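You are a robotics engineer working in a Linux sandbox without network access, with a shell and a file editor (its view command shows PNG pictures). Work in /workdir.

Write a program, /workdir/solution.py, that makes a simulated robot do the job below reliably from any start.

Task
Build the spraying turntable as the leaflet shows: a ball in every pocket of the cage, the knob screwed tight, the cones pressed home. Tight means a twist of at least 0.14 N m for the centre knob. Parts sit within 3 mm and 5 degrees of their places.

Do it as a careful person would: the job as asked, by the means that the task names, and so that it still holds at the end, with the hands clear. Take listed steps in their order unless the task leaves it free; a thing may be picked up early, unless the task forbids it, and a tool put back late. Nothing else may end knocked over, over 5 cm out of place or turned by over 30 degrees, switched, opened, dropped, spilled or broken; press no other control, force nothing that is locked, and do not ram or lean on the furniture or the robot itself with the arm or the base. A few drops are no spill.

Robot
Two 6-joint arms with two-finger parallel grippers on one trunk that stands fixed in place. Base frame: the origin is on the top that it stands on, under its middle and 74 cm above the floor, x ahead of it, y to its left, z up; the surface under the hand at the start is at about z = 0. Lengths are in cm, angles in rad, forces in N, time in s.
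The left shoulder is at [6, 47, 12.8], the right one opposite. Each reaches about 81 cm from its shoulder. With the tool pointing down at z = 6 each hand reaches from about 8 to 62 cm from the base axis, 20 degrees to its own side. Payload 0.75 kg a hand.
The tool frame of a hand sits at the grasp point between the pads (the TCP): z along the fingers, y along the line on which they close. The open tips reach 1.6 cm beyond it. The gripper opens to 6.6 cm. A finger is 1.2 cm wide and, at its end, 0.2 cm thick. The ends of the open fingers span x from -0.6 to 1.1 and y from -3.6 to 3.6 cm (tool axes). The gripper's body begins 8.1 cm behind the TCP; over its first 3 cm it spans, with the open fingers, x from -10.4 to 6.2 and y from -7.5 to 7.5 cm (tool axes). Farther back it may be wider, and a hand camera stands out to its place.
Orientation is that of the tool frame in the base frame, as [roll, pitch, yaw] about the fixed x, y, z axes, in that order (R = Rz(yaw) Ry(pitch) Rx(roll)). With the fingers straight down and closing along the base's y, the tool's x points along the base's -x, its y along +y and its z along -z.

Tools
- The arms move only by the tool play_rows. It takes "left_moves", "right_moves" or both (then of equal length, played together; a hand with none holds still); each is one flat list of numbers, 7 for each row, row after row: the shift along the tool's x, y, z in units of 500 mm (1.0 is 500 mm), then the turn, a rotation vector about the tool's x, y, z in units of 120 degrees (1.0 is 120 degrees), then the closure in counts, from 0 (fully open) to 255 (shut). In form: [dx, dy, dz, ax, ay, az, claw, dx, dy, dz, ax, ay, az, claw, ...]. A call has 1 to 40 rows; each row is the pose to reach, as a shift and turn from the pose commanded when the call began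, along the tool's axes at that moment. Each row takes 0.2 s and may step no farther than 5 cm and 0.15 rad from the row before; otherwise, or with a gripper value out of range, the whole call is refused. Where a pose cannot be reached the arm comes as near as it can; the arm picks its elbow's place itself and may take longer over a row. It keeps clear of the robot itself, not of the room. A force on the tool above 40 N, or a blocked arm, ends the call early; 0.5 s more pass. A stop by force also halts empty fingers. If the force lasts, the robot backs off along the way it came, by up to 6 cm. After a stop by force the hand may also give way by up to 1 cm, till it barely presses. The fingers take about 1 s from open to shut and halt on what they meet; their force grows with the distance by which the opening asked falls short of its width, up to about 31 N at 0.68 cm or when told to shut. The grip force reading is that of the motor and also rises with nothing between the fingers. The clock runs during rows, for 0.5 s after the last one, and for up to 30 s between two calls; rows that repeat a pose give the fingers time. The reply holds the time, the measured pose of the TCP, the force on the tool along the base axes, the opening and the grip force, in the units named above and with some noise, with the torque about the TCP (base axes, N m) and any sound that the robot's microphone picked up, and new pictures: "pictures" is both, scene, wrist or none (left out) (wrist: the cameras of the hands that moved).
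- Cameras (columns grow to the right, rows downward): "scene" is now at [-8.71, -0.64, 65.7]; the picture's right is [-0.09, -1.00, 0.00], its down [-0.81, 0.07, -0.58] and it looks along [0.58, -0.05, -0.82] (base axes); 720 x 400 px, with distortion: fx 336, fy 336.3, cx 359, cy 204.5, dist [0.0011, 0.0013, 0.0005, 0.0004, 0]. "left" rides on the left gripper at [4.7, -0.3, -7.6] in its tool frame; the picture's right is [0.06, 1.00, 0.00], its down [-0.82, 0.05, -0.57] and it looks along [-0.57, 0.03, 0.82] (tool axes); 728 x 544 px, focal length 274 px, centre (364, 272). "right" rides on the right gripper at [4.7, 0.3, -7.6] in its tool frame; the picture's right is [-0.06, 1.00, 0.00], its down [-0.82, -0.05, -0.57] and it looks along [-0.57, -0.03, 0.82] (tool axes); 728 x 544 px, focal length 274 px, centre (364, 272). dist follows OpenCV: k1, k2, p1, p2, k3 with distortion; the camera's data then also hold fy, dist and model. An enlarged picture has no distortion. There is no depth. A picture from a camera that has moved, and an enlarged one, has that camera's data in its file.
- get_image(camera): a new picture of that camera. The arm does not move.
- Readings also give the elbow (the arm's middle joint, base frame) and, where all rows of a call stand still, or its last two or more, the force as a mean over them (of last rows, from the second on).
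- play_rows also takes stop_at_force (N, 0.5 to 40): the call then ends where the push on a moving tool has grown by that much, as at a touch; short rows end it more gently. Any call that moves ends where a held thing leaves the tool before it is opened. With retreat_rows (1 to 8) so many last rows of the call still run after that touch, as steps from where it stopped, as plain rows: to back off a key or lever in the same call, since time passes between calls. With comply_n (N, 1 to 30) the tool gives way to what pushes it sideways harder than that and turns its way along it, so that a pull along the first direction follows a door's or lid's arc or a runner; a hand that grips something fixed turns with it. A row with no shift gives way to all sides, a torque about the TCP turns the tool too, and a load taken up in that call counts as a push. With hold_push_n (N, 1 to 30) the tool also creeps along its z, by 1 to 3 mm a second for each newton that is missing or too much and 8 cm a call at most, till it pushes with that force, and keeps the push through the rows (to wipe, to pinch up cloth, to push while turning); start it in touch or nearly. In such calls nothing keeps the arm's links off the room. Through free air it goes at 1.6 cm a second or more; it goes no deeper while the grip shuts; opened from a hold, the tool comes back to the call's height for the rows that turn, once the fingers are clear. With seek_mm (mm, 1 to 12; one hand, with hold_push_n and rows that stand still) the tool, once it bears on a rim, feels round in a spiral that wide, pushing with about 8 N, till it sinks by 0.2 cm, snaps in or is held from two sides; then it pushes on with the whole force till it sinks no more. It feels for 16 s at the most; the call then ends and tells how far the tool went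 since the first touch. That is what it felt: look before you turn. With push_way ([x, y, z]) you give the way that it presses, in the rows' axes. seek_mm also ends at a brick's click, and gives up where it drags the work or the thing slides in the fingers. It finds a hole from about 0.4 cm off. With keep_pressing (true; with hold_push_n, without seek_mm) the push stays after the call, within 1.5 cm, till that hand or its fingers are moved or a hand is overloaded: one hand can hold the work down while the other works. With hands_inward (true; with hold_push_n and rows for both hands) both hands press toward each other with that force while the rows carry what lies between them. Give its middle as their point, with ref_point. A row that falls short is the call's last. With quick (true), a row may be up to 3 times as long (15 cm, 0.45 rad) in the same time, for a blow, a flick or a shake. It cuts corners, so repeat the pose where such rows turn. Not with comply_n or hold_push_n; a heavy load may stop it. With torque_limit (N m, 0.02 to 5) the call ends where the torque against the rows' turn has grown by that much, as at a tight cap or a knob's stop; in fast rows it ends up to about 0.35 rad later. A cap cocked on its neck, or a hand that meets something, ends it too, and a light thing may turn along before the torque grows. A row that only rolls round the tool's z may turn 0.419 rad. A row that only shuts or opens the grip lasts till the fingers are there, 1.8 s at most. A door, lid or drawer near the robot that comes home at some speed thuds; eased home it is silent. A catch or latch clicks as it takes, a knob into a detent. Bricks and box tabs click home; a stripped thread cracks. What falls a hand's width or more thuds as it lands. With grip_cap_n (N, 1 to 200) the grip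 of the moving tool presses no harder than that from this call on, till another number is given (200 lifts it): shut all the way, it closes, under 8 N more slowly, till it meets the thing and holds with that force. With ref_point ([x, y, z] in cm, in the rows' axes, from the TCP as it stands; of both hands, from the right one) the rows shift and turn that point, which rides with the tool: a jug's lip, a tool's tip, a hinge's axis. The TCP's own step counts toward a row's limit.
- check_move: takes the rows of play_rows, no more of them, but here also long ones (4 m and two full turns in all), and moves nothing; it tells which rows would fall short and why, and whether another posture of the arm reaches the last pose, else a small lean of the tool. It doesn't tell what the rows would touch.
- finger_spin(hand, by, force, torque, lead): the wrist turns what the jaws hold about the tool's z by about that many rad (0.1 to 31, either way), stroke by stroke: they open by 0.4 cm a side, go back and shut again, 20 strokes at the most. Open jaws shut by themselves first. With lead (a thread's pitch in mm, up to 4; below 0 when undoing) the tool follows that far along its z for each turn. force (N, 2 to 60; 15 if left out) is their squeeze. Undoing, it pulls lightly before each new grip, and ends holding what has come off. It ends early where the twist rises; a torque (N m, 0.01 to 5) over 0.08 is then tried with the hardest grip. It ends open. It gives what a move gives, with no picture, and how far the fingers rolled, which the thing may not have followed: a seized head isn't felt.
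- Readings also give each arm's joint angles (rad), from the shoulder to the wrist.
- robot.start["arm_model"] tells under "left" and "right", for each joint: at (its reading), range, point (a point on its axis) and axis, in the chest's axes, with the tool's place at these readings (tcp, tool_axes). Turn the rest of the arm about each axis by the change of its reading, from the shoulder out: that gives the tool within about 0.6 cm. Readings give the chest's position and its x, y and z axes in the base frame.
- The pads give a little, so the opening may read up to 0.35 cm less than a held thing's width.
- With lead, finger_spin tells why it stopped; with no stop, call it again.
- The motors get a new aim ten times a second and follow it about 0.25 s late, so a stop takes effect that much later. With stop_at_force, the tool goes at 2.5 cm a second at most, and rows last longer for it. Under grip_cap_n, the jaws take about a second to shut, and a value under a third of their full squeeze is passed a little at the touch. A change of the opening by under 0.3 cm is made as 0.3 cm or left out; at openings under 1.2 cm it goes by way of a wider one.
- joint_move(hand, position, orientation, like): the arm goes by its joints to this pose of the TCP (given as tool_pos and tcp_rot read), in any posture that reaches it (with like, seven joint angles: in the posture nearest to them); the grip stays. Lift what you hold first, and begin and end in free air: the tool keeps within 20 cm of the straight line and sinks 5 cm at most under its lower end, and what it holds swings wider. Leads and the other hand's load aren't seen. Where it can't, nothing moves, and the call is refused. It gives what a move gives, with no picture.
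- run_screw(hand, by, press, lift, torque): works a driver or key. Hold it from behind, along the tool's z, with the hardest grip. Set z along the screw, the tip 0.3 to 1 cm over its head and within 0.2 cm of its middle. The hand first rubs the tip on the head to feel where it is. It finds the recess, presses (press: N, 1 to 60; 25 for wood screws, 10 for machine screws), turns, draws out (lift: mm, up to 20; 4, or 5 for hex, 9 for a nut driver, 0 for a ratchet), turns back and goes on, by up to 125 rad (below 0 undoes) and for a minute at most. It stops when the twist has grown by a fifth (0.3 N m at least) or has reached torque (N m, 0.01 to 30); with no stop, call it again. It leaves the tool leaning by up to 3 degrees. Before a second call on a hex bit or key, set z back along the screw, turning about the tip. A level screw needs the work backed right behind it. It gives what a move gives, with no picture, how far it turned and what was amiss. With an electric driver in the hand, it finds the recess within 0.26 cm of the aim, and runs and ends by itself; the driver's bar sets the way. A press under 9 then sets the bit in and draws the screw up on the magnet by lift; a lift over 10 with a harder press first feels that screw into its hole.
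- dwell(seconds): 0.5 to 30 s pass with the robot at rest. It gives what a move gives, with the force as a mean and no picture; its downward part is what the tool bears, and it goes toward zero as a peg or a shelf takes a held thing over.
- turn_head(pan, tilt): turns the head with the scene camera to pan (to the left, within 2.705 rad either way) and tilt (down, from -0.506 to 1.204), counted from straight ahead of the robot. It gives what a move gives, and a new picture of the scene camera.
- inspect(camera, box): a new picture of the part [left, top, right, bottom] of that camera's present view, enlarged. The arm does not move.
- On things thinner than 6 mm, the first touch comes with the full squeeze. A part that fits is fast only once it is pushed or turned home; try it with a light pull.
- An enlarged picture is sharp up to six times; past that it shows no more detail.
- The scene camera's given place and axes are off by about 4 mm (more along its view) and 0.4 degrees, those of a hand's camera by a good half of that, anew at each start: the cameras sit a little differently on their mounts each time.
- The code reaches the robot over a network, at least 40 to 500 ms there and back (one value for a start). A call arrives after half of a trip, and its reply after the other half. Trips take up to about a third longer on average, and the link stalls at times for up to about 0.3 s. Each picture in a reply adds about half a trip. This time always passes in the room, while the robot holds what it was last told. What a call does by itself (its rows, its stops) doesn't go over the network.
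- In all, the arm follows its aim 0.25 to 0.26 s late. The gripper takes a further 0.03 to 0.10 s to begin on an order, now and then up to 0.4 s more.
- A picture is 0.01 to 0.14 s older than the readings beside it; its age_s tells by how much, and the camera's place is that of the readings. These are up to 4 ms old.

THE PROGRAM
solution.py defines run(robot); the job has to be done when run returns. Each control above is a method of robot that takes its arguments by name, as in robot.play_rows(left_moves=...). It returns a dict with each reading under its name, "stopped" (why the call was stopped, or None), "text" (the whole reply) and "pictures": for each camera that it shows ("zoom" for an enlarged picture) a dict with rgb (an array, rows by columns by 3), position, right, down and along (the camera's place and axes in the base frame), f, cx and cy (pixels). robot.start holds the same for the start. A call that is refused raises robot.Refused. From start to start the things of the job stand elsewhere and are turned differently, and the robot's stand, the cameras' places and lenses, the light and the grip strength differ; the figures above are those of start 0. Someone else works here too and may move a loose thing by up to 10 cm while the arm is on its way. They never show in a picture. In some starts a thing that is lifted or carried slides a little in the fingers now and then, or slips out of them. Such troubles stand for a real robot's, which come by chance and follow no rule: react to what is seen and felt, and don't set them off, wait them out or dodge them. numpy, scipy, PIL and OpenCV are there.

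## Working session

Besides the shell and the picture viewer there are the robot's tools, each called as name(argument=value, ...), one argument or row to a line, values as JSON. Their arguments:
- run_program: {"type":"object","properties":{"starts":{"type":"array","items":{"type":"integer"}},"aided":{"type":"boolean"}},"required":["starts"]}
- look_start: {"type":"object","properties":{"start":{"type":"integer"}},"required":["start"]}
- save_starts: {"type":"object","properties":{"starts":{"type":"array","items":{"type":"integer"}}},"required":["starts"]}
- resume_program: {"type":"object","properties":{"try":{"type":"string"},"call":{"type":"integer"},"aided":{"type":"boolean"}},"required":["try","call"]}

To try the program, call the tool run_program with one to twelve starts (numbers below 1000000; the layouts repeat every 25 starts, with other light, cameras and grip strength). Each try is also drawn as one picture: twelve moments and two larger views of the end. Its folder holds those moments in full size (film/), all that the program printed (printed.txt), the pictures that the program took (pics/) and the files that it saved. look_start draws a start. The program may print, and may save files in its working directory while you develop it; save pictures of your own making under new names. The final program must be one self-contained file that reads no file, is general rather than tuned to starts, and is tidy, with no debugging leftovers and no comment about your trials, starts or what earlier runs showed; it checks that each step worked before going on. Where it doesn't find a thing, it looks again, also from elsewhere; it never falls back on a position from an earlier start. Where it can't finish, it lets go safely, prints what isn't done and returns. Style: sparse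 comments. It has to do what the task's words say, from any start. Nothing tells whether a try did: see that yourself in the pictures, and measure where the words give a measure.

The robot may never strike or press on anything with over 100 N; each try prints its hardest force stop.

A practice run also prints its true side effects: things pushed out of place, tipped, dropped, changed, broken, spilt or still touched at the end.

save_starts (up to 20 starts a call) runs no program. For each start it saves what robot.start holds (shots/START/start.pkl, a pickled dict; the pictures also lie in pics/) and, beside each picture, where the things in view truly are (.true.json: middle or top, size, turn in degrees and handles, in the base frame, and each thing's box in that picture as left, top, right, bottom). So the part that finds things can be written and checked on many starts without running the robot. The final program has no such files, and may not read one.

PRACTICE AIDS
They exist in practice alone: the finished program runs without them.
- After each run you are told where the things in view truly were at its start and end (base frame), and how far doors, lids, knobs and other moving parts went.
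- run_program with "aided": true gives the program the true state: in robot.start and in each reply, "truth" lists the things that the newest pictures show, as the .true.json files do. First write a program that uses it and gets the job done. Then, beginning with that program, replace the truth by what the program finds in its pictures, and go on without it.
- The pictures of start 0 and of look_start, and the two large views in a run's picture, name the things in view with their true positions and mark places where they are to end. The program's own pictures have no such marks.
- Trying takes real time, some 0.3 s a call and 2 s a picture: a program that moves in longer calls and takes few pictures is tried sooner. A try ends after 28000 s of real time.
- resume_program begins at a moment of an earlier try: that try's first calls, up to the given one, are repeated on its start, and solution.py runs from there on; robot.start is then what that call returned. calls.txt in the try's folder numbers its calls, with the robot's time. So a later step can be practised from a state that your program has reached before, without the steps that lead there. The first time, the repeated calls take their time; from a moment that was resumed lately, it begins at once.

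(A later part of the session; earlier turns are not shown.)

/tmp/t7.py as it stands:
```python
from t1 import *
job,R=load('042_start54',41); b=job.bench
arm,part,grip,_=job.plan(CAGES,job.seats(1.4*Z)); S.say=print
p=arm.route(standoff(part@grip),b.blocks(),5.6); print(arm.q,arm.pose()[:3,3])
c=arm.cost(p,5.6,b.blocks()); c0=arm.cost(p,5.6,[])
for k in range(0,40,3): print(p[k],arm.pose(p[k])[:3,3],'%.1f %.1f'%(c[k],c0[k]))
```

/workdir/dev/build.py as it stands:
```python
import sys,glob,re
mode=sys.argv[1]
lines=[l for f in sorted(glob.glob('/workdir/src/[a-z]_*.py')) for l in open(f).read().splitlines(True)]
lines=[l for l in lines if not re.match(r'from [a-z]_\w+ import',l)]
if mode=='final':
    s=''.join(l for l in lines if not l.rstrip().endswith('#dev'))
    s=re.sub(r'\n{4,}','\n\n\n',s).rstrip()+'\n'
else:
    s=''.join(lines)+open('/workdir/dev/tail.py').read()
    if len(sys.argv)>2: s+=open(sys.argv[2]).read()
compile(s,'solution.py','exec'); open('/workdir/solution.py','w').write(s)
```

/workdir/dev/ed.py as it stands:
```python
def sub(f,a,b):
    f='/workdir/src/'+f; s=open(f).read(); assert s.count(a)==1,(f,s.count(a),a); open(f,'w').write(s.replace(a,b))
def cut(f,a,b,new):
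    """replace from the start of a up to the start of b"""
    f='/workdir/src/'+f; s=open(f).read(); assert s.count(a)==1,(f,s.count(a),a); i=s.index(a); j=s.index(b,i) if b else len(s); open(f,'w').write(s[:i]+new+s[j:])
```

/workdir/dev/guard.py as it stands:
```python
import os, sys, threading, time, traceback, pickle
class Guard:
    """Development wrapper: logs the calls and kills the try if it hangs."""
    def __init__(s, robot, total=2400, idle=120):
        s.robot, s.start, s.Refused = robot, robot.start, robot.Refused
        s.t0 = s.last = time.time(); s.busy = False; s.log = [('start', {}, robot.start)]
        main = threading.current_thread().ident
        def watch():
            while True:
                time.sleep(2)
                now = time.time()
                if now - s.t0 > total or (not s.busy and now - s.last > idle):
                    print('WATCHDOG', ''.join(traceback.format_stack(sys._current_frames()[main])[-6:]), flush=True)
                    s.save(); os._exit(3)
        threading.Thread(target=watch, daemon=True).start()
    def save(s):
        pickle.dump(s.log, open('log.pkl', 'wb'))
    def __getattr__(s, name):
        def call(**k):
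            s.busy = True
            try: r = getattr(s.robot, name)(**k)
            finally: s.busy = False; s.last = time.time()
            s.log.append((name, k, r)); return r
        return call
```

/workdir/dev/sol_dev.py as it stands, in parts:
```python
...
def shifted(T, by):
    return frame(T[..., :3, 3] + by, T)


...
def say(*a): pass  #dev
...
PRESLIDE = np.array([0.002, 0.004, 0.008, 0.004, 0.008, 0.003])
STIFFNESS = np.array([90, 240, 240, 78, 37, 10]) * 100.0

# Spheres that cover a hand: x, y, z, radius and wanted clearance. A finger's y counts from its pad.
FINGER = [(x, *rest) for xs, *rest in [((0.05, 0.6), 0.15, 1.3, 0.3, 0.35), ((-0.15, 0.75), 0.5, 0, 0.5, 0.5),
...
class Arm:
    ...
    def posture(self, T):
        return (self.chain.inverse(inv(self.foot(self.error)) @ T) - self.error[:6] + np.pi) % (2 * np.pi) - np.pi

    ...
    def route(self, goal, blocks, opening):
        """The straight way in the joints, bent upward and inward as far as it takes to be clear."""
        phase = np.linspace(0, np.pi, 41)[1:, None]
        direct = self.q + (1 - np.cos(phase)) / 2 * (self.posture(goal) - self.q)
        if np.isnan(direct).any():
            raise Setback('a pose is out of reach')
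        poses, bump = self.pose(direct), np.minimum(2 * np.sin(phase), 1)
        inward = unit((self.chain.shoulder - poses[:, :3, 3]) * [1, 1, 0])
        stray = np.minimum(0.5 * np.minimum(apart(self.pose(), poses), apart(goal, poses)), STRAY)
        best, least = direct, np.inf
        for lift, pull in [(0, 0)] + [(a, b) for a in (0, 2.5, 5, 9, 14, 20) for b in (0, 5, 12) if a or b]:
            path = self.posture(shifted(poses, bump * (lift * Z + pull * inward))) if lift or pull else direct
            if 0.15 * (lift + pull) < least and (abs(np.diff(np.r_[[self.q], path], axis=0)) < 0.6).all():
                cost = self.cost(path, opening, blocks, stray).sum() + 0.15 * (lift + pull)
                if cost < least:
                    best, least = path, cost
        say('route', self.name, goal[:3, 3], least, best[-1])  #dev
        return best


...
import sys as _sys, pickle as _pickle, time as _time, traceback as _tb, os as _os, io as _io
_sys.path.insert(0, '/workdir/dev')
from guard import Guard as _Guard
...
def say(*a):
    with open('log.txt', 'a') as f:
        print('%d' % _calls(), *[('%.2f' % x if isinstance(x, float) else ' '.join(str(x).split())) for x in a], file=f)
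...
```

```bash
cd /workdir && cat src/c_finding.py
```

```text
from b_vision import *  #dev


# ---------------------------------------------------------------- finding things

TABLE_COLOUR = np.array([110.0, 130.0, 112.0])
UPRIGHT = (2, 2, 0, 0, 0, 0)
BLOCK_TOP, BOARD_TOP, LEAFLET_WIDTH, LEAFLET_LEAN = 1.6, 1.2, 42.0, 0.36
KNOB_ON_RIM = frame(R=about(Z, around(12))) @ frame([-0.9, 0, 1.55], about(Y, np.pi / 2))
KNOB_OVERTURNED = frame(1.8 * Z, about(X, np.pi))


def resting_spread(shape, T=np.eye(4), height=0.0, tilt=0.0):
    """How a part on the table may differ from its guessed pose; a turn of a round one does not show."""
    return 2, 2, height, tilt, tilt, 0.4 * (shape.symmetry > 1 or abs(T[2, 2]) < 0.9)


class Block:
    """An obstacle: an upright box with rounded corners, whose front may lean back."""

    def __init__(self, centre, half, radius, top, yaw=0.0, lean=0.0):
        self.back = inv(frame([*centre[:2], 0], about(Z, yaw)))
        self.half, self.radius, self.top, self.lean = np.array(half, float), radius, top, lean

    def distance(self, points):
        p = apply(self.back, points)
        dx = np.maximum(p[..., 0], self.lean * p[..., 2] - p[..., 0]) - self.half[0]
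        dy, dz = abs(p[..., 1]) - self.half[1], p[..., 2] - self.top
        side = np.hypot(np.maximum(dx, 0), np.maximum(dy, 0)) + np.minimum(np.maximum(dx, dy), 0) - self.radius
        return np.hypot(np.maximum(side, 0), np.maximum(dz, 0)) + np.minimum(np.maximum(side, dz), 0)


class TopView:
    """A picture laid onto the table, with the table's colour as its reference."""
    step, height = 0.125, 1.2

    def __init__(self, view):
        self.view = view
        self.x, self.y = np.arange(2, 80, self.step), np.arange(-86, 76, self.step)
        self.points = np.stack(np.meshgrid(self.x, self.y, self.height, indexing='ij'), -1)[:, :, 0]
        uv = view.project(self.points)
        rgb, self.free = view.sample(uv), view.inside(uv, 2)
        middle = self.free & (abs(self.points[..., :2] - [38, -5]) < [28, 48]).all(-1)
        lit = rgb[middle if middle.any() else self.free][::7]
        lit = lit[lit[:, 1] > 0.45 * np.percentile(lit[:, 1], 75)]
        self.gains = TABLE_COLOUR / np.median(lit, 0)
        self.r, self.g, self.b = np.moveaxis(rgb * self.gains, -1, 0).astype(np.float32) + 1
        self.yellow = (self.b < 0.38 * self.r) & (self.g > 0.66 * self.r) & (self.r > 60)
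        self.dark = self.blur((self.g < 70) & (self.g < 1.1 * self.r + 2), 0.3) > 0.5

    def blur(self, image, size):
        return cv2.GaussianBlur(image.astype(np.float32), (0, 0), size / self.step)

    def disc(self, radius):
        n = 2 * int(radius / self.step) + 1
        return cv2.getStructuringElement(cv2.MORPH_ELLIPSE, (n, n))

    def morph(self, mask, kind, radius):
        return cv2.morphologyEx(mask.astype(np.uint8), kind, self.disc(radius)) > 0

    def blobs(self, mask, least, most):
        _, labels, stats, _ = cv2.connectedComponentsWithStats(mask.astype(np.uint8))
        areas = stats[:, cv2.CC_STAT_AREA] * self.step ** 2
        return [self.points[labels == k] for k in range(1, len(areas)) if least < areas[k] < most]

    def peaks(self, score, least, spacing, most):
        score, found = np.where(self.free, score, -np.inf), []
        for _ in range(most):
            i, j = np.unravel_index(score.argmax(), score.shape)
            if score[i, j] < least:
                break
            found.append(self.points[i, j])
            score[np.ix_(abs(self.x - self.x[i]) < spacing, abs(self.y - self.y[j]) < spacing)] = -np.inf
        return found

    def rule_out(self, blocks):
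        """Leave out what lies in or behind these obstacles."""
        coarse = self.points[::4, ::4]
        for z in np.r_[0:14:1.2, 15:27:3]:
            for block in blocks:
                if z <= block.top:
                    hit = block.distance(self.view.at_height(coarse, z)) < 0
                    self.free &= ~hit.repeat(4, 0).repeat(4, 1)[:len(self.x), :len(self.y)]

    def rule_out_spheres(self, centres, radii):
        eye, coarse = self.view.eye(), self.points[::4, ::4]
        for centre, radius in zip(centres, radii):
            hit = Sphere(radius).hides(eye - centre, coarse - centre) & ((coarse - eye) @ (centre - eye) > 0)
            self.free &= ~hit.repeat(4, 0).repeat(4, 1)[:len(self.x), :len(self.y)]

    def walls(self):
        green = (self.g - self.r) / self.g
        across = np.percentile(green[(self.x > 20) & (self.x < 65)], 70, 0) > 0.07
        along = np.percentile(green[:, (self.y > -55) & (self.y < 45)], 75, 1) > 0.07
        right, back = self.y[across.argmax()], self.x[::-1][along[::-1].argmax()]
        return [Block((40, right - 50), (99, 49), 0, 99), Block((back + 51, 0), (50, 199), 0, 99)]

    def leaflets(self):
        """Standing sheets, by the long, straight, white edge at their foot."""
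        n, slopes, found = int(LEAFLET_WIDTH / self.step), np.arange(-0.2, 0.2, 0.008), []
        white = (self.b[6:] > 150) & (self.b[6:] > 0.85 * self.r[6:]) & (abs(self.x[6:, None] - 54) < 14)
        seen = self.view.inside(self.view.project(self.points[6:]))
        rise = (np.clip(self.b[6:] - self.b[:-6] - 20, 0, 60) * white - 20) * seen
        rise = np.pad(rise.astype(np.float32), ((0, 0), (0, n // 2)))
        ys = self.y[0] + self.step * np.arange(0, rise.shape[1], 2)
        shears = (np.array([[1, 0, 0], [k, 1, k * self.y[0] / self.step]]) for k in slopes)
        lines = (cv2.warpAffine(rise, shear, rise.shape[::-1]) for shear in shears)
        score = np.array([cv2.blur(line, (n, 3), borderType=cv2.BORDER_CONSTANT)[::2, ::2] for line in lines])
        for _ in range(2):
            k, i, j = np.unravel_index(score.argmax(), score.shape)
            if score[k, i, j] > 5:
                foot = self.view.at_height(np.array([self.x[2 * i + 3] - slopes[k] * ys[j], ys[j], self.height]), 0)
                middle = foot + about(Z, slopes[k]) @ [9.2, 0, 0]
                found.append(Block(middle, (9.7, LEAFLET_WIDTH / 2), 0.3, 26.5, slopes[k], LEAFLET_LEAN))
            score[:, :, abs(ys - ys[j]) < LEAFLET_WIDTH + 2] = 0
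        return found

    def clutter(self):
        """Wooden boards and dark boxes."""
        wood = (self.r > 1.03 * self.g) & (self.b < 0.75 * self.r) & ~self.morph(self.yellow, cv2.MORPH_DILATE, 0.4)
        wood = self.morph(self.morph(wood & self.free, cv2.MORPH_OPEN, 0.3), cv2.MORPH_CLOSE, 1)
        dark, found = self.morph(self.dark & self.free, cv2.MORPH_OPEN, 2.2), []
        for mask, top in ((wood, BLOCK_TOP), (dark, 7)):
            for blob in self.blobs(mask, 18, 400):
                centre, size, angle = cv2.minAreaRect(blob[:, :2].astype(np.float32))
                height = BOARD_TOP if mask is wood and min(size) > 8 else top
                found.append(Block(centre, np.array(size) / 2, 0, height, np.radians(angle)))
        return found

    def discs(self, shape):
        """Likely middles of the base, the cage or the platter."""
        grey = (self.r + self.g + self.b) / 3
        look = {BASE: (self.g < 1.09 * self.r) & (self.b > 0.9 * self.r) & (grey > 50) & (grey < 150),
                CAGE: self.b > 1.35 * self.r, PLATTER: self.b > 160}[shape].astype(np.float32)
        inner, outer = self.disc(shape.solids[0, 3] - 0.3), self.disc(shape.solids[0, 3] + 2.5)
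        within, near = (cv2.filter2D(look, -1, k.astype(np.float32)) for k in (inner, outer))
        return self.peaks(within / inner.sum() - (near - within) / (outer.sum() - inner.sum()), 0.2, 6, 3)

    def spots(self, image, size):
        """How much each place looks like a round, bright spot."""
        (xx, xy), (_, yy) = (np.gradient(d, self.step) for d in np.gradient(self.blur(image, size), self.step))
        return -(xx + yy) / 2 - np.hypot((xx - yy) / 2, xy)

    def colours(self, point, *radii):
        return self.view.colours(point, *radii) * self.gains[:, None]

    def balls(self, workplace):
        """Highlights with a round, grey body about them, on the table, wood or the cage; far off only the plain ones."""
        found = []
        for point in self.peaks(self.spots(self.b, 0.55), 15, 1.5, 40):
            score, T = slide(self.view, BALL, frame(point), 1.0)
            point = self.view.at_height(T[:3, 3], BALL.radius)
            r, g, b = self.colours(point, 0.35, 0.7)
            steel = abs((r - b).mean()) < 0.22 * g.mean() and g.mean() > 100 and np.ptp(g) > 0.35 * g.mean()
            r, g, b = self.colours(point, 1.7, 2.1)
            ground = ((g > 1.07 * np.maximum(r, b)) | (b < 0.8 * r) | (b > 1.35 * r)).mean()
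            if steel and score > max(0.38, 0.58 - 0.3 * ground) and (ground > 0.8 or norm(point - workplace) < 55):
                found.append((score + 0.3 * ground, frame(point)))
        return distinct(found, 1.8)

    def knobs(self):
        """Dark spots with the outline of a knob that lies flat, or else of one on its rim."""
        spots, found = self.peaks(self.spots(-np.log(self.g), 1.1), 0.04, 3, 16), []
        for rests, least in (([np.eye(4)], 0.65), (KNOB_ON_RIM[:6], 0.62)):
            for spot in spots:
                r, g, _ = self.colours(spot, 0.4, 0.8)
                if np.median(g) < 85 and 0.9 < np.median(g / r) < 1.25:
                    found.append(max((fit_resting(self.view, KNOB, rest, 0.9, spot) for rest in rests), key=lambda f: f[0]))
            if found := [f for f in found if f[0] > least]:
                break
        return distinct(found, 2)

    def cones(self, boards):
        mask, found = self.morph(self.yellow & self.free, cv2.MORPH_OPEN, 0.2), []
        for blob in self.blobs(mask, 3, 70):
            for _ in range(4):
                if len(blob) * self.step ** 2 < 3:
                    break
                share, T = self.cone_at(blob, boards)
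                if share < 0.4:
                    break
                found.append((share, T))
                back = inv(T)
                blob = blob[~CONE.hides(apply(back, self.view.eye()), apply(back, blob) * 0.85 + 0.35 * Z, -9.0)]
        return distinct(found, 2)

    def cone_at(self, blob, boards):
        """The resting pose whose outline covers most of the blob and least beside it, fitted to the edges."""
        blob, eye, beside = blob[::4], self.view.eye(), self.points[::4, ::4][~self.yellow[::4, ::4]]
        points = np.r_[blob, beside[norm(beside - blob.mean(0)) < norm(blob - blob.mean(0)).max() + 3]]
        worth = np.where(np.arange(len(points)) < len(blob), 1, -2)
        seeds = [blob.mean(0)] + (list(blob[::len(blob) // 6]) if len(blob) * 4 * self.step ** 2 > 16 else [])
        ranked = []
        for seed in seeds:
            on_wood = any(b.distance(self.view.at_height(seed, 3.2) * [1, 1, 0]) < 0 for b in boards)
            for rest in cone_rests(on_wood):
                middle = apply(rest, [0, 0, 2.45])
                T = shifted(rest, self.view.at_height(seed, middle[2]) - middle)
                back = inv(T)
                ranked.append((CONE.hides(apply(back, eye), apply(back, points), -9.0) @ worth, T))
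        ranked.sort(key=lambda r: -r[0])
        fits = []
        for _, T in ranked[:10] + [r for r in ranked if r[1][2, 2] > 0.9][:1]:
            carrier = Body(frame(T[:3, 3]), resting_spread(CONE, T))
            body = Body(frame(R=T), parent=carrier)
            share, T = fit([(self.view, CONE, body)], self.reaches(T[:3, 3]))[0], body.world()
            middle = apply(T, [0, 0, 1.75])
            on_wood = any(b.distance(middle * [1, 1, 0]) < 0 for b in boards)
            fits.append((share + 0.06 * (T[2, 2] > 0.9) - 0.2 * (on_wood != (middle[2] > 2)), T))
        return max(fits, key=lambda f: f[0])

    def reaches(self, point):
        reach = max(0.6 * self.view.f / norm(point - self.view.eye()), 4)
        return reach, 0.6 * reach, 2.5, 2


def fit_resting(view, shape, rest, middle, spot):
    """Fit a part that rests this way with its middle on the line of sight to a spot."""
    def through(point):
        centre = apply(rest, middle * Z)
        return shifted(rest, view.at_height(point, centre[2]) - centre)

    T = through(apply(slide(view, shape, through(spot), 1.0)[1], middle * Z))
    body = Body(frame(R=T), parent=Body(frame(T[:3, 3]), resting_spread(shape, T)))
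    return fit([(view, shape, body)], (4, 3, 2, 2))[0], body.world()


def knob_way_up(view, T):
    """The knob's pose, turned end for end where the face in view shows that its hole is at the other end."""
    facing = unit(view.eye() - T[:3, 3]) @ T[:3, 2]
    inner, outer = (view.sample(view.project(apply(T, ring(24, r, 1.8 * (facing > 0)))))[:, 1] + 1 for r in (0.25, 0.9))
    hole = np.percentile(inner, 20) < 0.6 * np.median(outer)
    say('   hole', facing, np.percentile(inner, 20) / np.median(outer))  #dev
    return T @ KNOB_OVERTURNED if (facing > 0.3 if hole else facing < -0.6) else T


def cone_rests(on_wood):
    """How a cone can rest: on its side, on its flank, and in or on a board."""
    lying = [frame([0, 0, 1.3], about(Y, np.pi / 2)), frame([0, 0, 2.155], about(Y, 1.9635))]
    if on_wood:
        lying.append(shifted(lying[0], BOARD_TOP * Z))
    rests = [frame(R=about(Z, yaw)) @ T for T in lying for yaw in around(16)]
    return rests + [frame([0, 0, BLOCK_TOP - PEG])] * int(on_wood)


def distinct(found, spacing):
    """The poses, best first, without those that repeat a better one."""
    kept = []
    for _, T in sorted(found, key=lambda f: -f[0]):
        if all(norm(T[:3, 3] - other[:3, 3]) > spacing for other in kept):
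            kept.append(T)
            SHARES.append((_, T))  #dev
    return kept
SHARES = []  #dev
```

```bash
cd /workdir && cat > /tmp/e1.py <<'EOF'
import sys; sys.path.insert(0,'/workdir/dev')
from ed import *
cut('d_arm.py', "        best, least = direct, np.inf\n", "        say('route'", """        best, least = direct, np.inf
        for lift, pull, push in DETOURS:
            length = lift + pull + push
            path = self.posture(shifted(poses, bump * (lift * Z + pull * inward + push * X))) if length else direct
            if 0.15 * length < least and (abs(np.diff(np.r_[[self.q], path], axis=0)) < 0.6).all():
                cost = self.cost(path, opening, blocks, stray).sum() + 0.15 * length
                if cost < least:
                    best, least = path, cost
""")
sub('d_arm.py', "bent upward and inward as far as it takes to be clear", "bent upward, and inward or forward, as far as it takes to be clear")
sub('d_arm.py', "STIFFNESS = np.array([90, 240, 240, 78, 37, 10]) * 100.0\n", "STIFFNESS = np.array([90, 240, 240, 78, 37, 10]) * 100.0\nDETOURS = [(lift, *aside) for lift in (0, 2.5, 5, 9, 14, 20) for aside in ((0, 0), (5, 0), (12, 0), (0, 7))]\n")
EOF
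cat dev/ed.py; python3 /tmp/e1.py && python3 dev/build.py dev && cp solution.py dev/sol_dev.py && cd /tmp && python3 t7.py 2>&1 | tail -20; tail -25 /workdir/src/d_arm.py
```

```text
def sub(f,a,b):
    f='/workdir/src/'+f; s=open(f).read(); assert s.count(a)==1,(f,s.count(a),a); open(f,'w').write(s.replace(a,b))
def cut(f,a,b,new):
    """replace from the start of a up to the start of b"""
    f='/workdir/src/'+f; s=open(f).read(); assert s.count(a)==1,(f,s.count(a),a); i=s.index(a); j=s.index(b,i) if b else len(s); open(f,'w').write(s[:i]+new+s[j:])
route right [16.99 12.02  8.11] 1.05 [ 1.48  0.94  0.57 -0.25  1.51 -2.07]
[ 1.51 -0.04  2.09 -0.7   1.13 -1.35] [ 19.87 -15.69  12.55]
[ 1.48 -0.03  2.08 -0.7   1.11 -1.38] [ 20.97 -15.63  12.56] 0.0 0.0
[ 1.38  0.01  2.03 -0.7   1.07 -1.48] [ 24.18 -14.81  12.71] 0.0 0.0
[ 1.31  0.07  1.93 -0.68  1.05 -1.57] [ 26.8  -13.05  12.97] 0.0 0.0
[ 1.32  0.14  1.82 -0.64  1.09 -1.62] [ 26.71 -10.5   13.24] 0.0 0.0
[ 1.33  0.23  1.68 -0.59  1.14 -1.68] [26.56 -7.36 13.4 ] 0.0 0.0
[ 1.34  0.34  1.51 -0.54  1.2  -1.75] [26.34 -3.88 13.32] 0.0 0.0
[ 1.35  0.45  1.33 -0.48  1.26 -1.83] [26.06 -0.34 12.94] 0.0 0.0
[ 1.35  0.57  1.14 -0.43  1.32 -1.91] [25.71  2.99 12.28] 0.0 0.0
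[ 1.36  0.69  0.95 -0.37  1.38 -1.98] [25.32  5.89 11.41] 0.0 0.0
[ 1.36  0.8   0.77 -0.33  1.44 -2.05] [24.93  8.24 10.45] 0.0 0.0
[ 1.36  0.9   0.61 -0.29  1.5  -2.12] [24.56  9.98  9.53] 0.0 0.0
[ 1.37  0.97  0.49 -0.26  1.54 -2.15] [23.61 11.15  8.77] 0.0 0.0
[ 1.42  0.96  0.52 -0.25  1.53 -2.12] [20.33 11.81  8.28] 0.0 0.0
[ 1.48  0.94  0.57 -0.25  1.51 -2.07] [16.99 12.02  8.11] 0.0 0.0
        low, high = self.chain.limits.T + [[0.15], [-0.15]]
        low, high = np.maximum(low, [-9, -9, 0.3, -2.3, 0.55, -9]), np.minimum(high, [9, 9, 9, 2.3, 9, 9])
        strain = 10 * (np.maximum(np.maximum(low - q, q - high), 0) / [0.1, 0.1, 0.25, 0.5, 0.25, 0.1]) ** 2
        cost[ok] = np.maximum(tips, rest) + 0.5 * np.minimum(tips, rest) + strain.sum(1)
        return cost

    def route(self, goal, blocks, opening):
        """The straight way in the joints, bent upward, and inward or forward, as far as it takes to be clear."""
        phase = np.linspace(0, np.pi, 41)[1:, None]
        direct = self.q + (1 - np.cos(phase)) / 2 * (self.posture(goal) - self.q)
        if np.isnan(direct).any():
            raise Setback('a pose is out of reach')
        poses, bump = self.pose(direct), np.minimum(2 * np.sin(phase), 1)
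        inward = unit((self.chain.shoulder - poses[:, :3, 3]) * [1, 1, 0])
        stray = np.minimum(0.5 * np.minimum(apart(self.pose(), poses), apart(goal, poses)), STRAY)
        best, least = direct, np.inf
        for lift, pull, push in DETOURS:
            length = lift + pull + push
            path = self.posture(shifted(poses, bump * (lift * Z + pull * inward + push * X))) if length else direct
            if 0.15 * length < least and (abs(np.diff(np.r_[[self.q], path], axis=0)) < 0.6).all():
                cost = self.cost(path, opening, blocks, stray).sum() + 0.15 * length
                if cost < least:
                    best, least = path, cost
        say('route', self.name, goal[:3, 3], least, best[-1])  #dev
        return best
```

```bash
cd /workdir && python3 dev/build.py final && cp solution.py /tmp/final_b.py && awk 'length>130{print FILENAME": "FNR": "length}' solution.py; wc -l solution.py; python3 - <<'EOF'
import ast,re,collections
s=open('/workdir/solution.py').read(); t=ast.parse(s)
names=collections.Counter(re.findall(r'[A-Za-z_]\w*',s))
defs=set()
for n in ast.walk(t):
    if isinstance(n,(ast.FunctionDef,ast.ClassDef)): defs.add(n.name)
    if isinstance(n,ast.Name) and isinstance(n.ctx,ast.Store): defs.add(n.id)
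    if isinstance(n,ast.Attribute) and isinstance(n.ctx,ast.Store): defs.add(n.attr)
print('once:',[d for d in defs if names[d]==1])
for f in ast.walk(t):
    if isinstance(f,ast.FunctionDef):
        st={n.id for n in ast.walk(f) if isinstance(n,ast.Name) and isinstance(n.ctx,ast.Store)}|{a.arg for a in f.args.args}
        ld={n.id for n in ast.walk(f) if isinstance(n,ast.Name) and isinstance(n.ctx,ast.Load)}
        u=st-ld-{'_','self'}
        if u: print(f.name,u)
at={n.attr for n in ast.walk(t) if isinstance(n,ast.Attribute) and isinstance(n.ctx,ast.Store)}-{n.attr for n in ast.walk(t) if isinstance(n,ast.Attribute) and isinstance(n.ctx,ast.Load)}
print('attrs',at)
EOF
grep -n '#' solution.py | grep -v -- '-----'; cat dev/tail.py | head -80
```

```text
1790 solution.py
once: ['run']
edges {'spacing'}
attrs set()
635:# Spheres that cover a hand: x, y, z, radius and wanted clearance. A finger's y counts from its pad.
716:    # The readings are off by an offset of each joint, of the arm's foot and of the camera on its mount.
755:    # Moving.
888:    # The room that the arm takes.
1059:        if self.stack is not None and self.waiting():  # the next disc may be on the post already
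1337:    # Choosing.
1441:    # Taking and setting down.
1491:            arm.go(shifted(arm.pose(), unit(outward.mean(0)) + 0.4 * Z), 0.7)  # out from under the platter's rim
1520:        for gap in (0, 0.4, 1):  # the fingers may reach below the part

# ---- development hooks
import sys as _sys, pickle as _pickle, time as _time, traceback as _tb, os as _os, io as _io
_sys.path.insert(0, '/workdir/dev')
from guard import Guard as _Guard
np.set_printoptions(suppress=True, precision=2, linewidth=250)
_S = {'n': 0, 'robot': None, 'base': 0}
def _calls(): return _S['base'] + len(_S['robot'].log) - 1 if _S['robot'] else 0
def say(*a):
    with open('log.txt', 'a') as f:
        print('%d' % _calls(), *[('%.2f' % x if isinstance(x, float) else ' '.join(str(x).split())) for x in a], file=f)
def show(name, view, items):
    im = np.clip(view.rgb, 0, 255).astype(np.uint8)[..., ::-1].copy()
    for shape, body in items:
        for u in outline(view, shape, body)[1]:
            cv2.circle(im, tuple(int(x * 16) for x in u), 9, (0, 0, 255), -1, cv2.LINE_AA, 4)
    _S['n'] += 1
    _os.makedirs('seen', exist_ok=True); cv2.imwrite('seen/%03d_%d_%s.jpg' % (_calls(), _S['n'] % 10, name), im, [1, 92])
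_KINDS = {k: v for k, v in globals().items() if isinstance(v, (Kind, Shape, Sphere))}
class _P(_pickle.Pickler):
    def persistent_id(s, o):
        if o is _S['robot']: return 'robot'
        if isinstance(o, type) and o.__module__ == __name__: return 'class ' + o.__name__
        for k, v in _KINDS.items():
            if o is v: return k
class _U(_pickle.Unpickler):
    def persistent_load(s, k): return _S['robot'] if k == 'robot' else globals()[k.split()[-1]]
def mark(job, name):
    say('=====', name, 'clock', [r['clock'] for _, _, r in _S['robot'].log if 'clock' in r][-1], 'real', _time.time() - _S['robot'].t0)
    _os.makedirs('state', exist_ok=True)
    with open('state/%d.pkl' % _calls(), 'wb') as f: _P(f).dump(job)
def _load(path):
    _S['base'] = int(_os.path.basename(path)[:-4])
    return _U(open(path, 'rb')).load()
_run = run
def run(robot):
    robot = _S['robot'] = _Guard(robot, total=4500, idle=120)
    try:
        if '_trial' in globals(): _trial(robot)
        else: _run(robot)
    except Exception:
        say(_tb.format_exc()); print(_tb.format_exc()[-900:])
    finally:
        say('end real', _time.time() - robot.t0)
        _pickle.dump([(n, k, {a: ({c: {x: y for x, y in p.items() if x != 'rgb'} for c, p in b.items()} if a == 'pictures' else b) for a, b in r.items()}) for n, k, r in robot.log], open('log.pkl', 'wb'))
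```

```bash
cd /workdir && python3 dev/build.py dev
```

```text
(no output)
```

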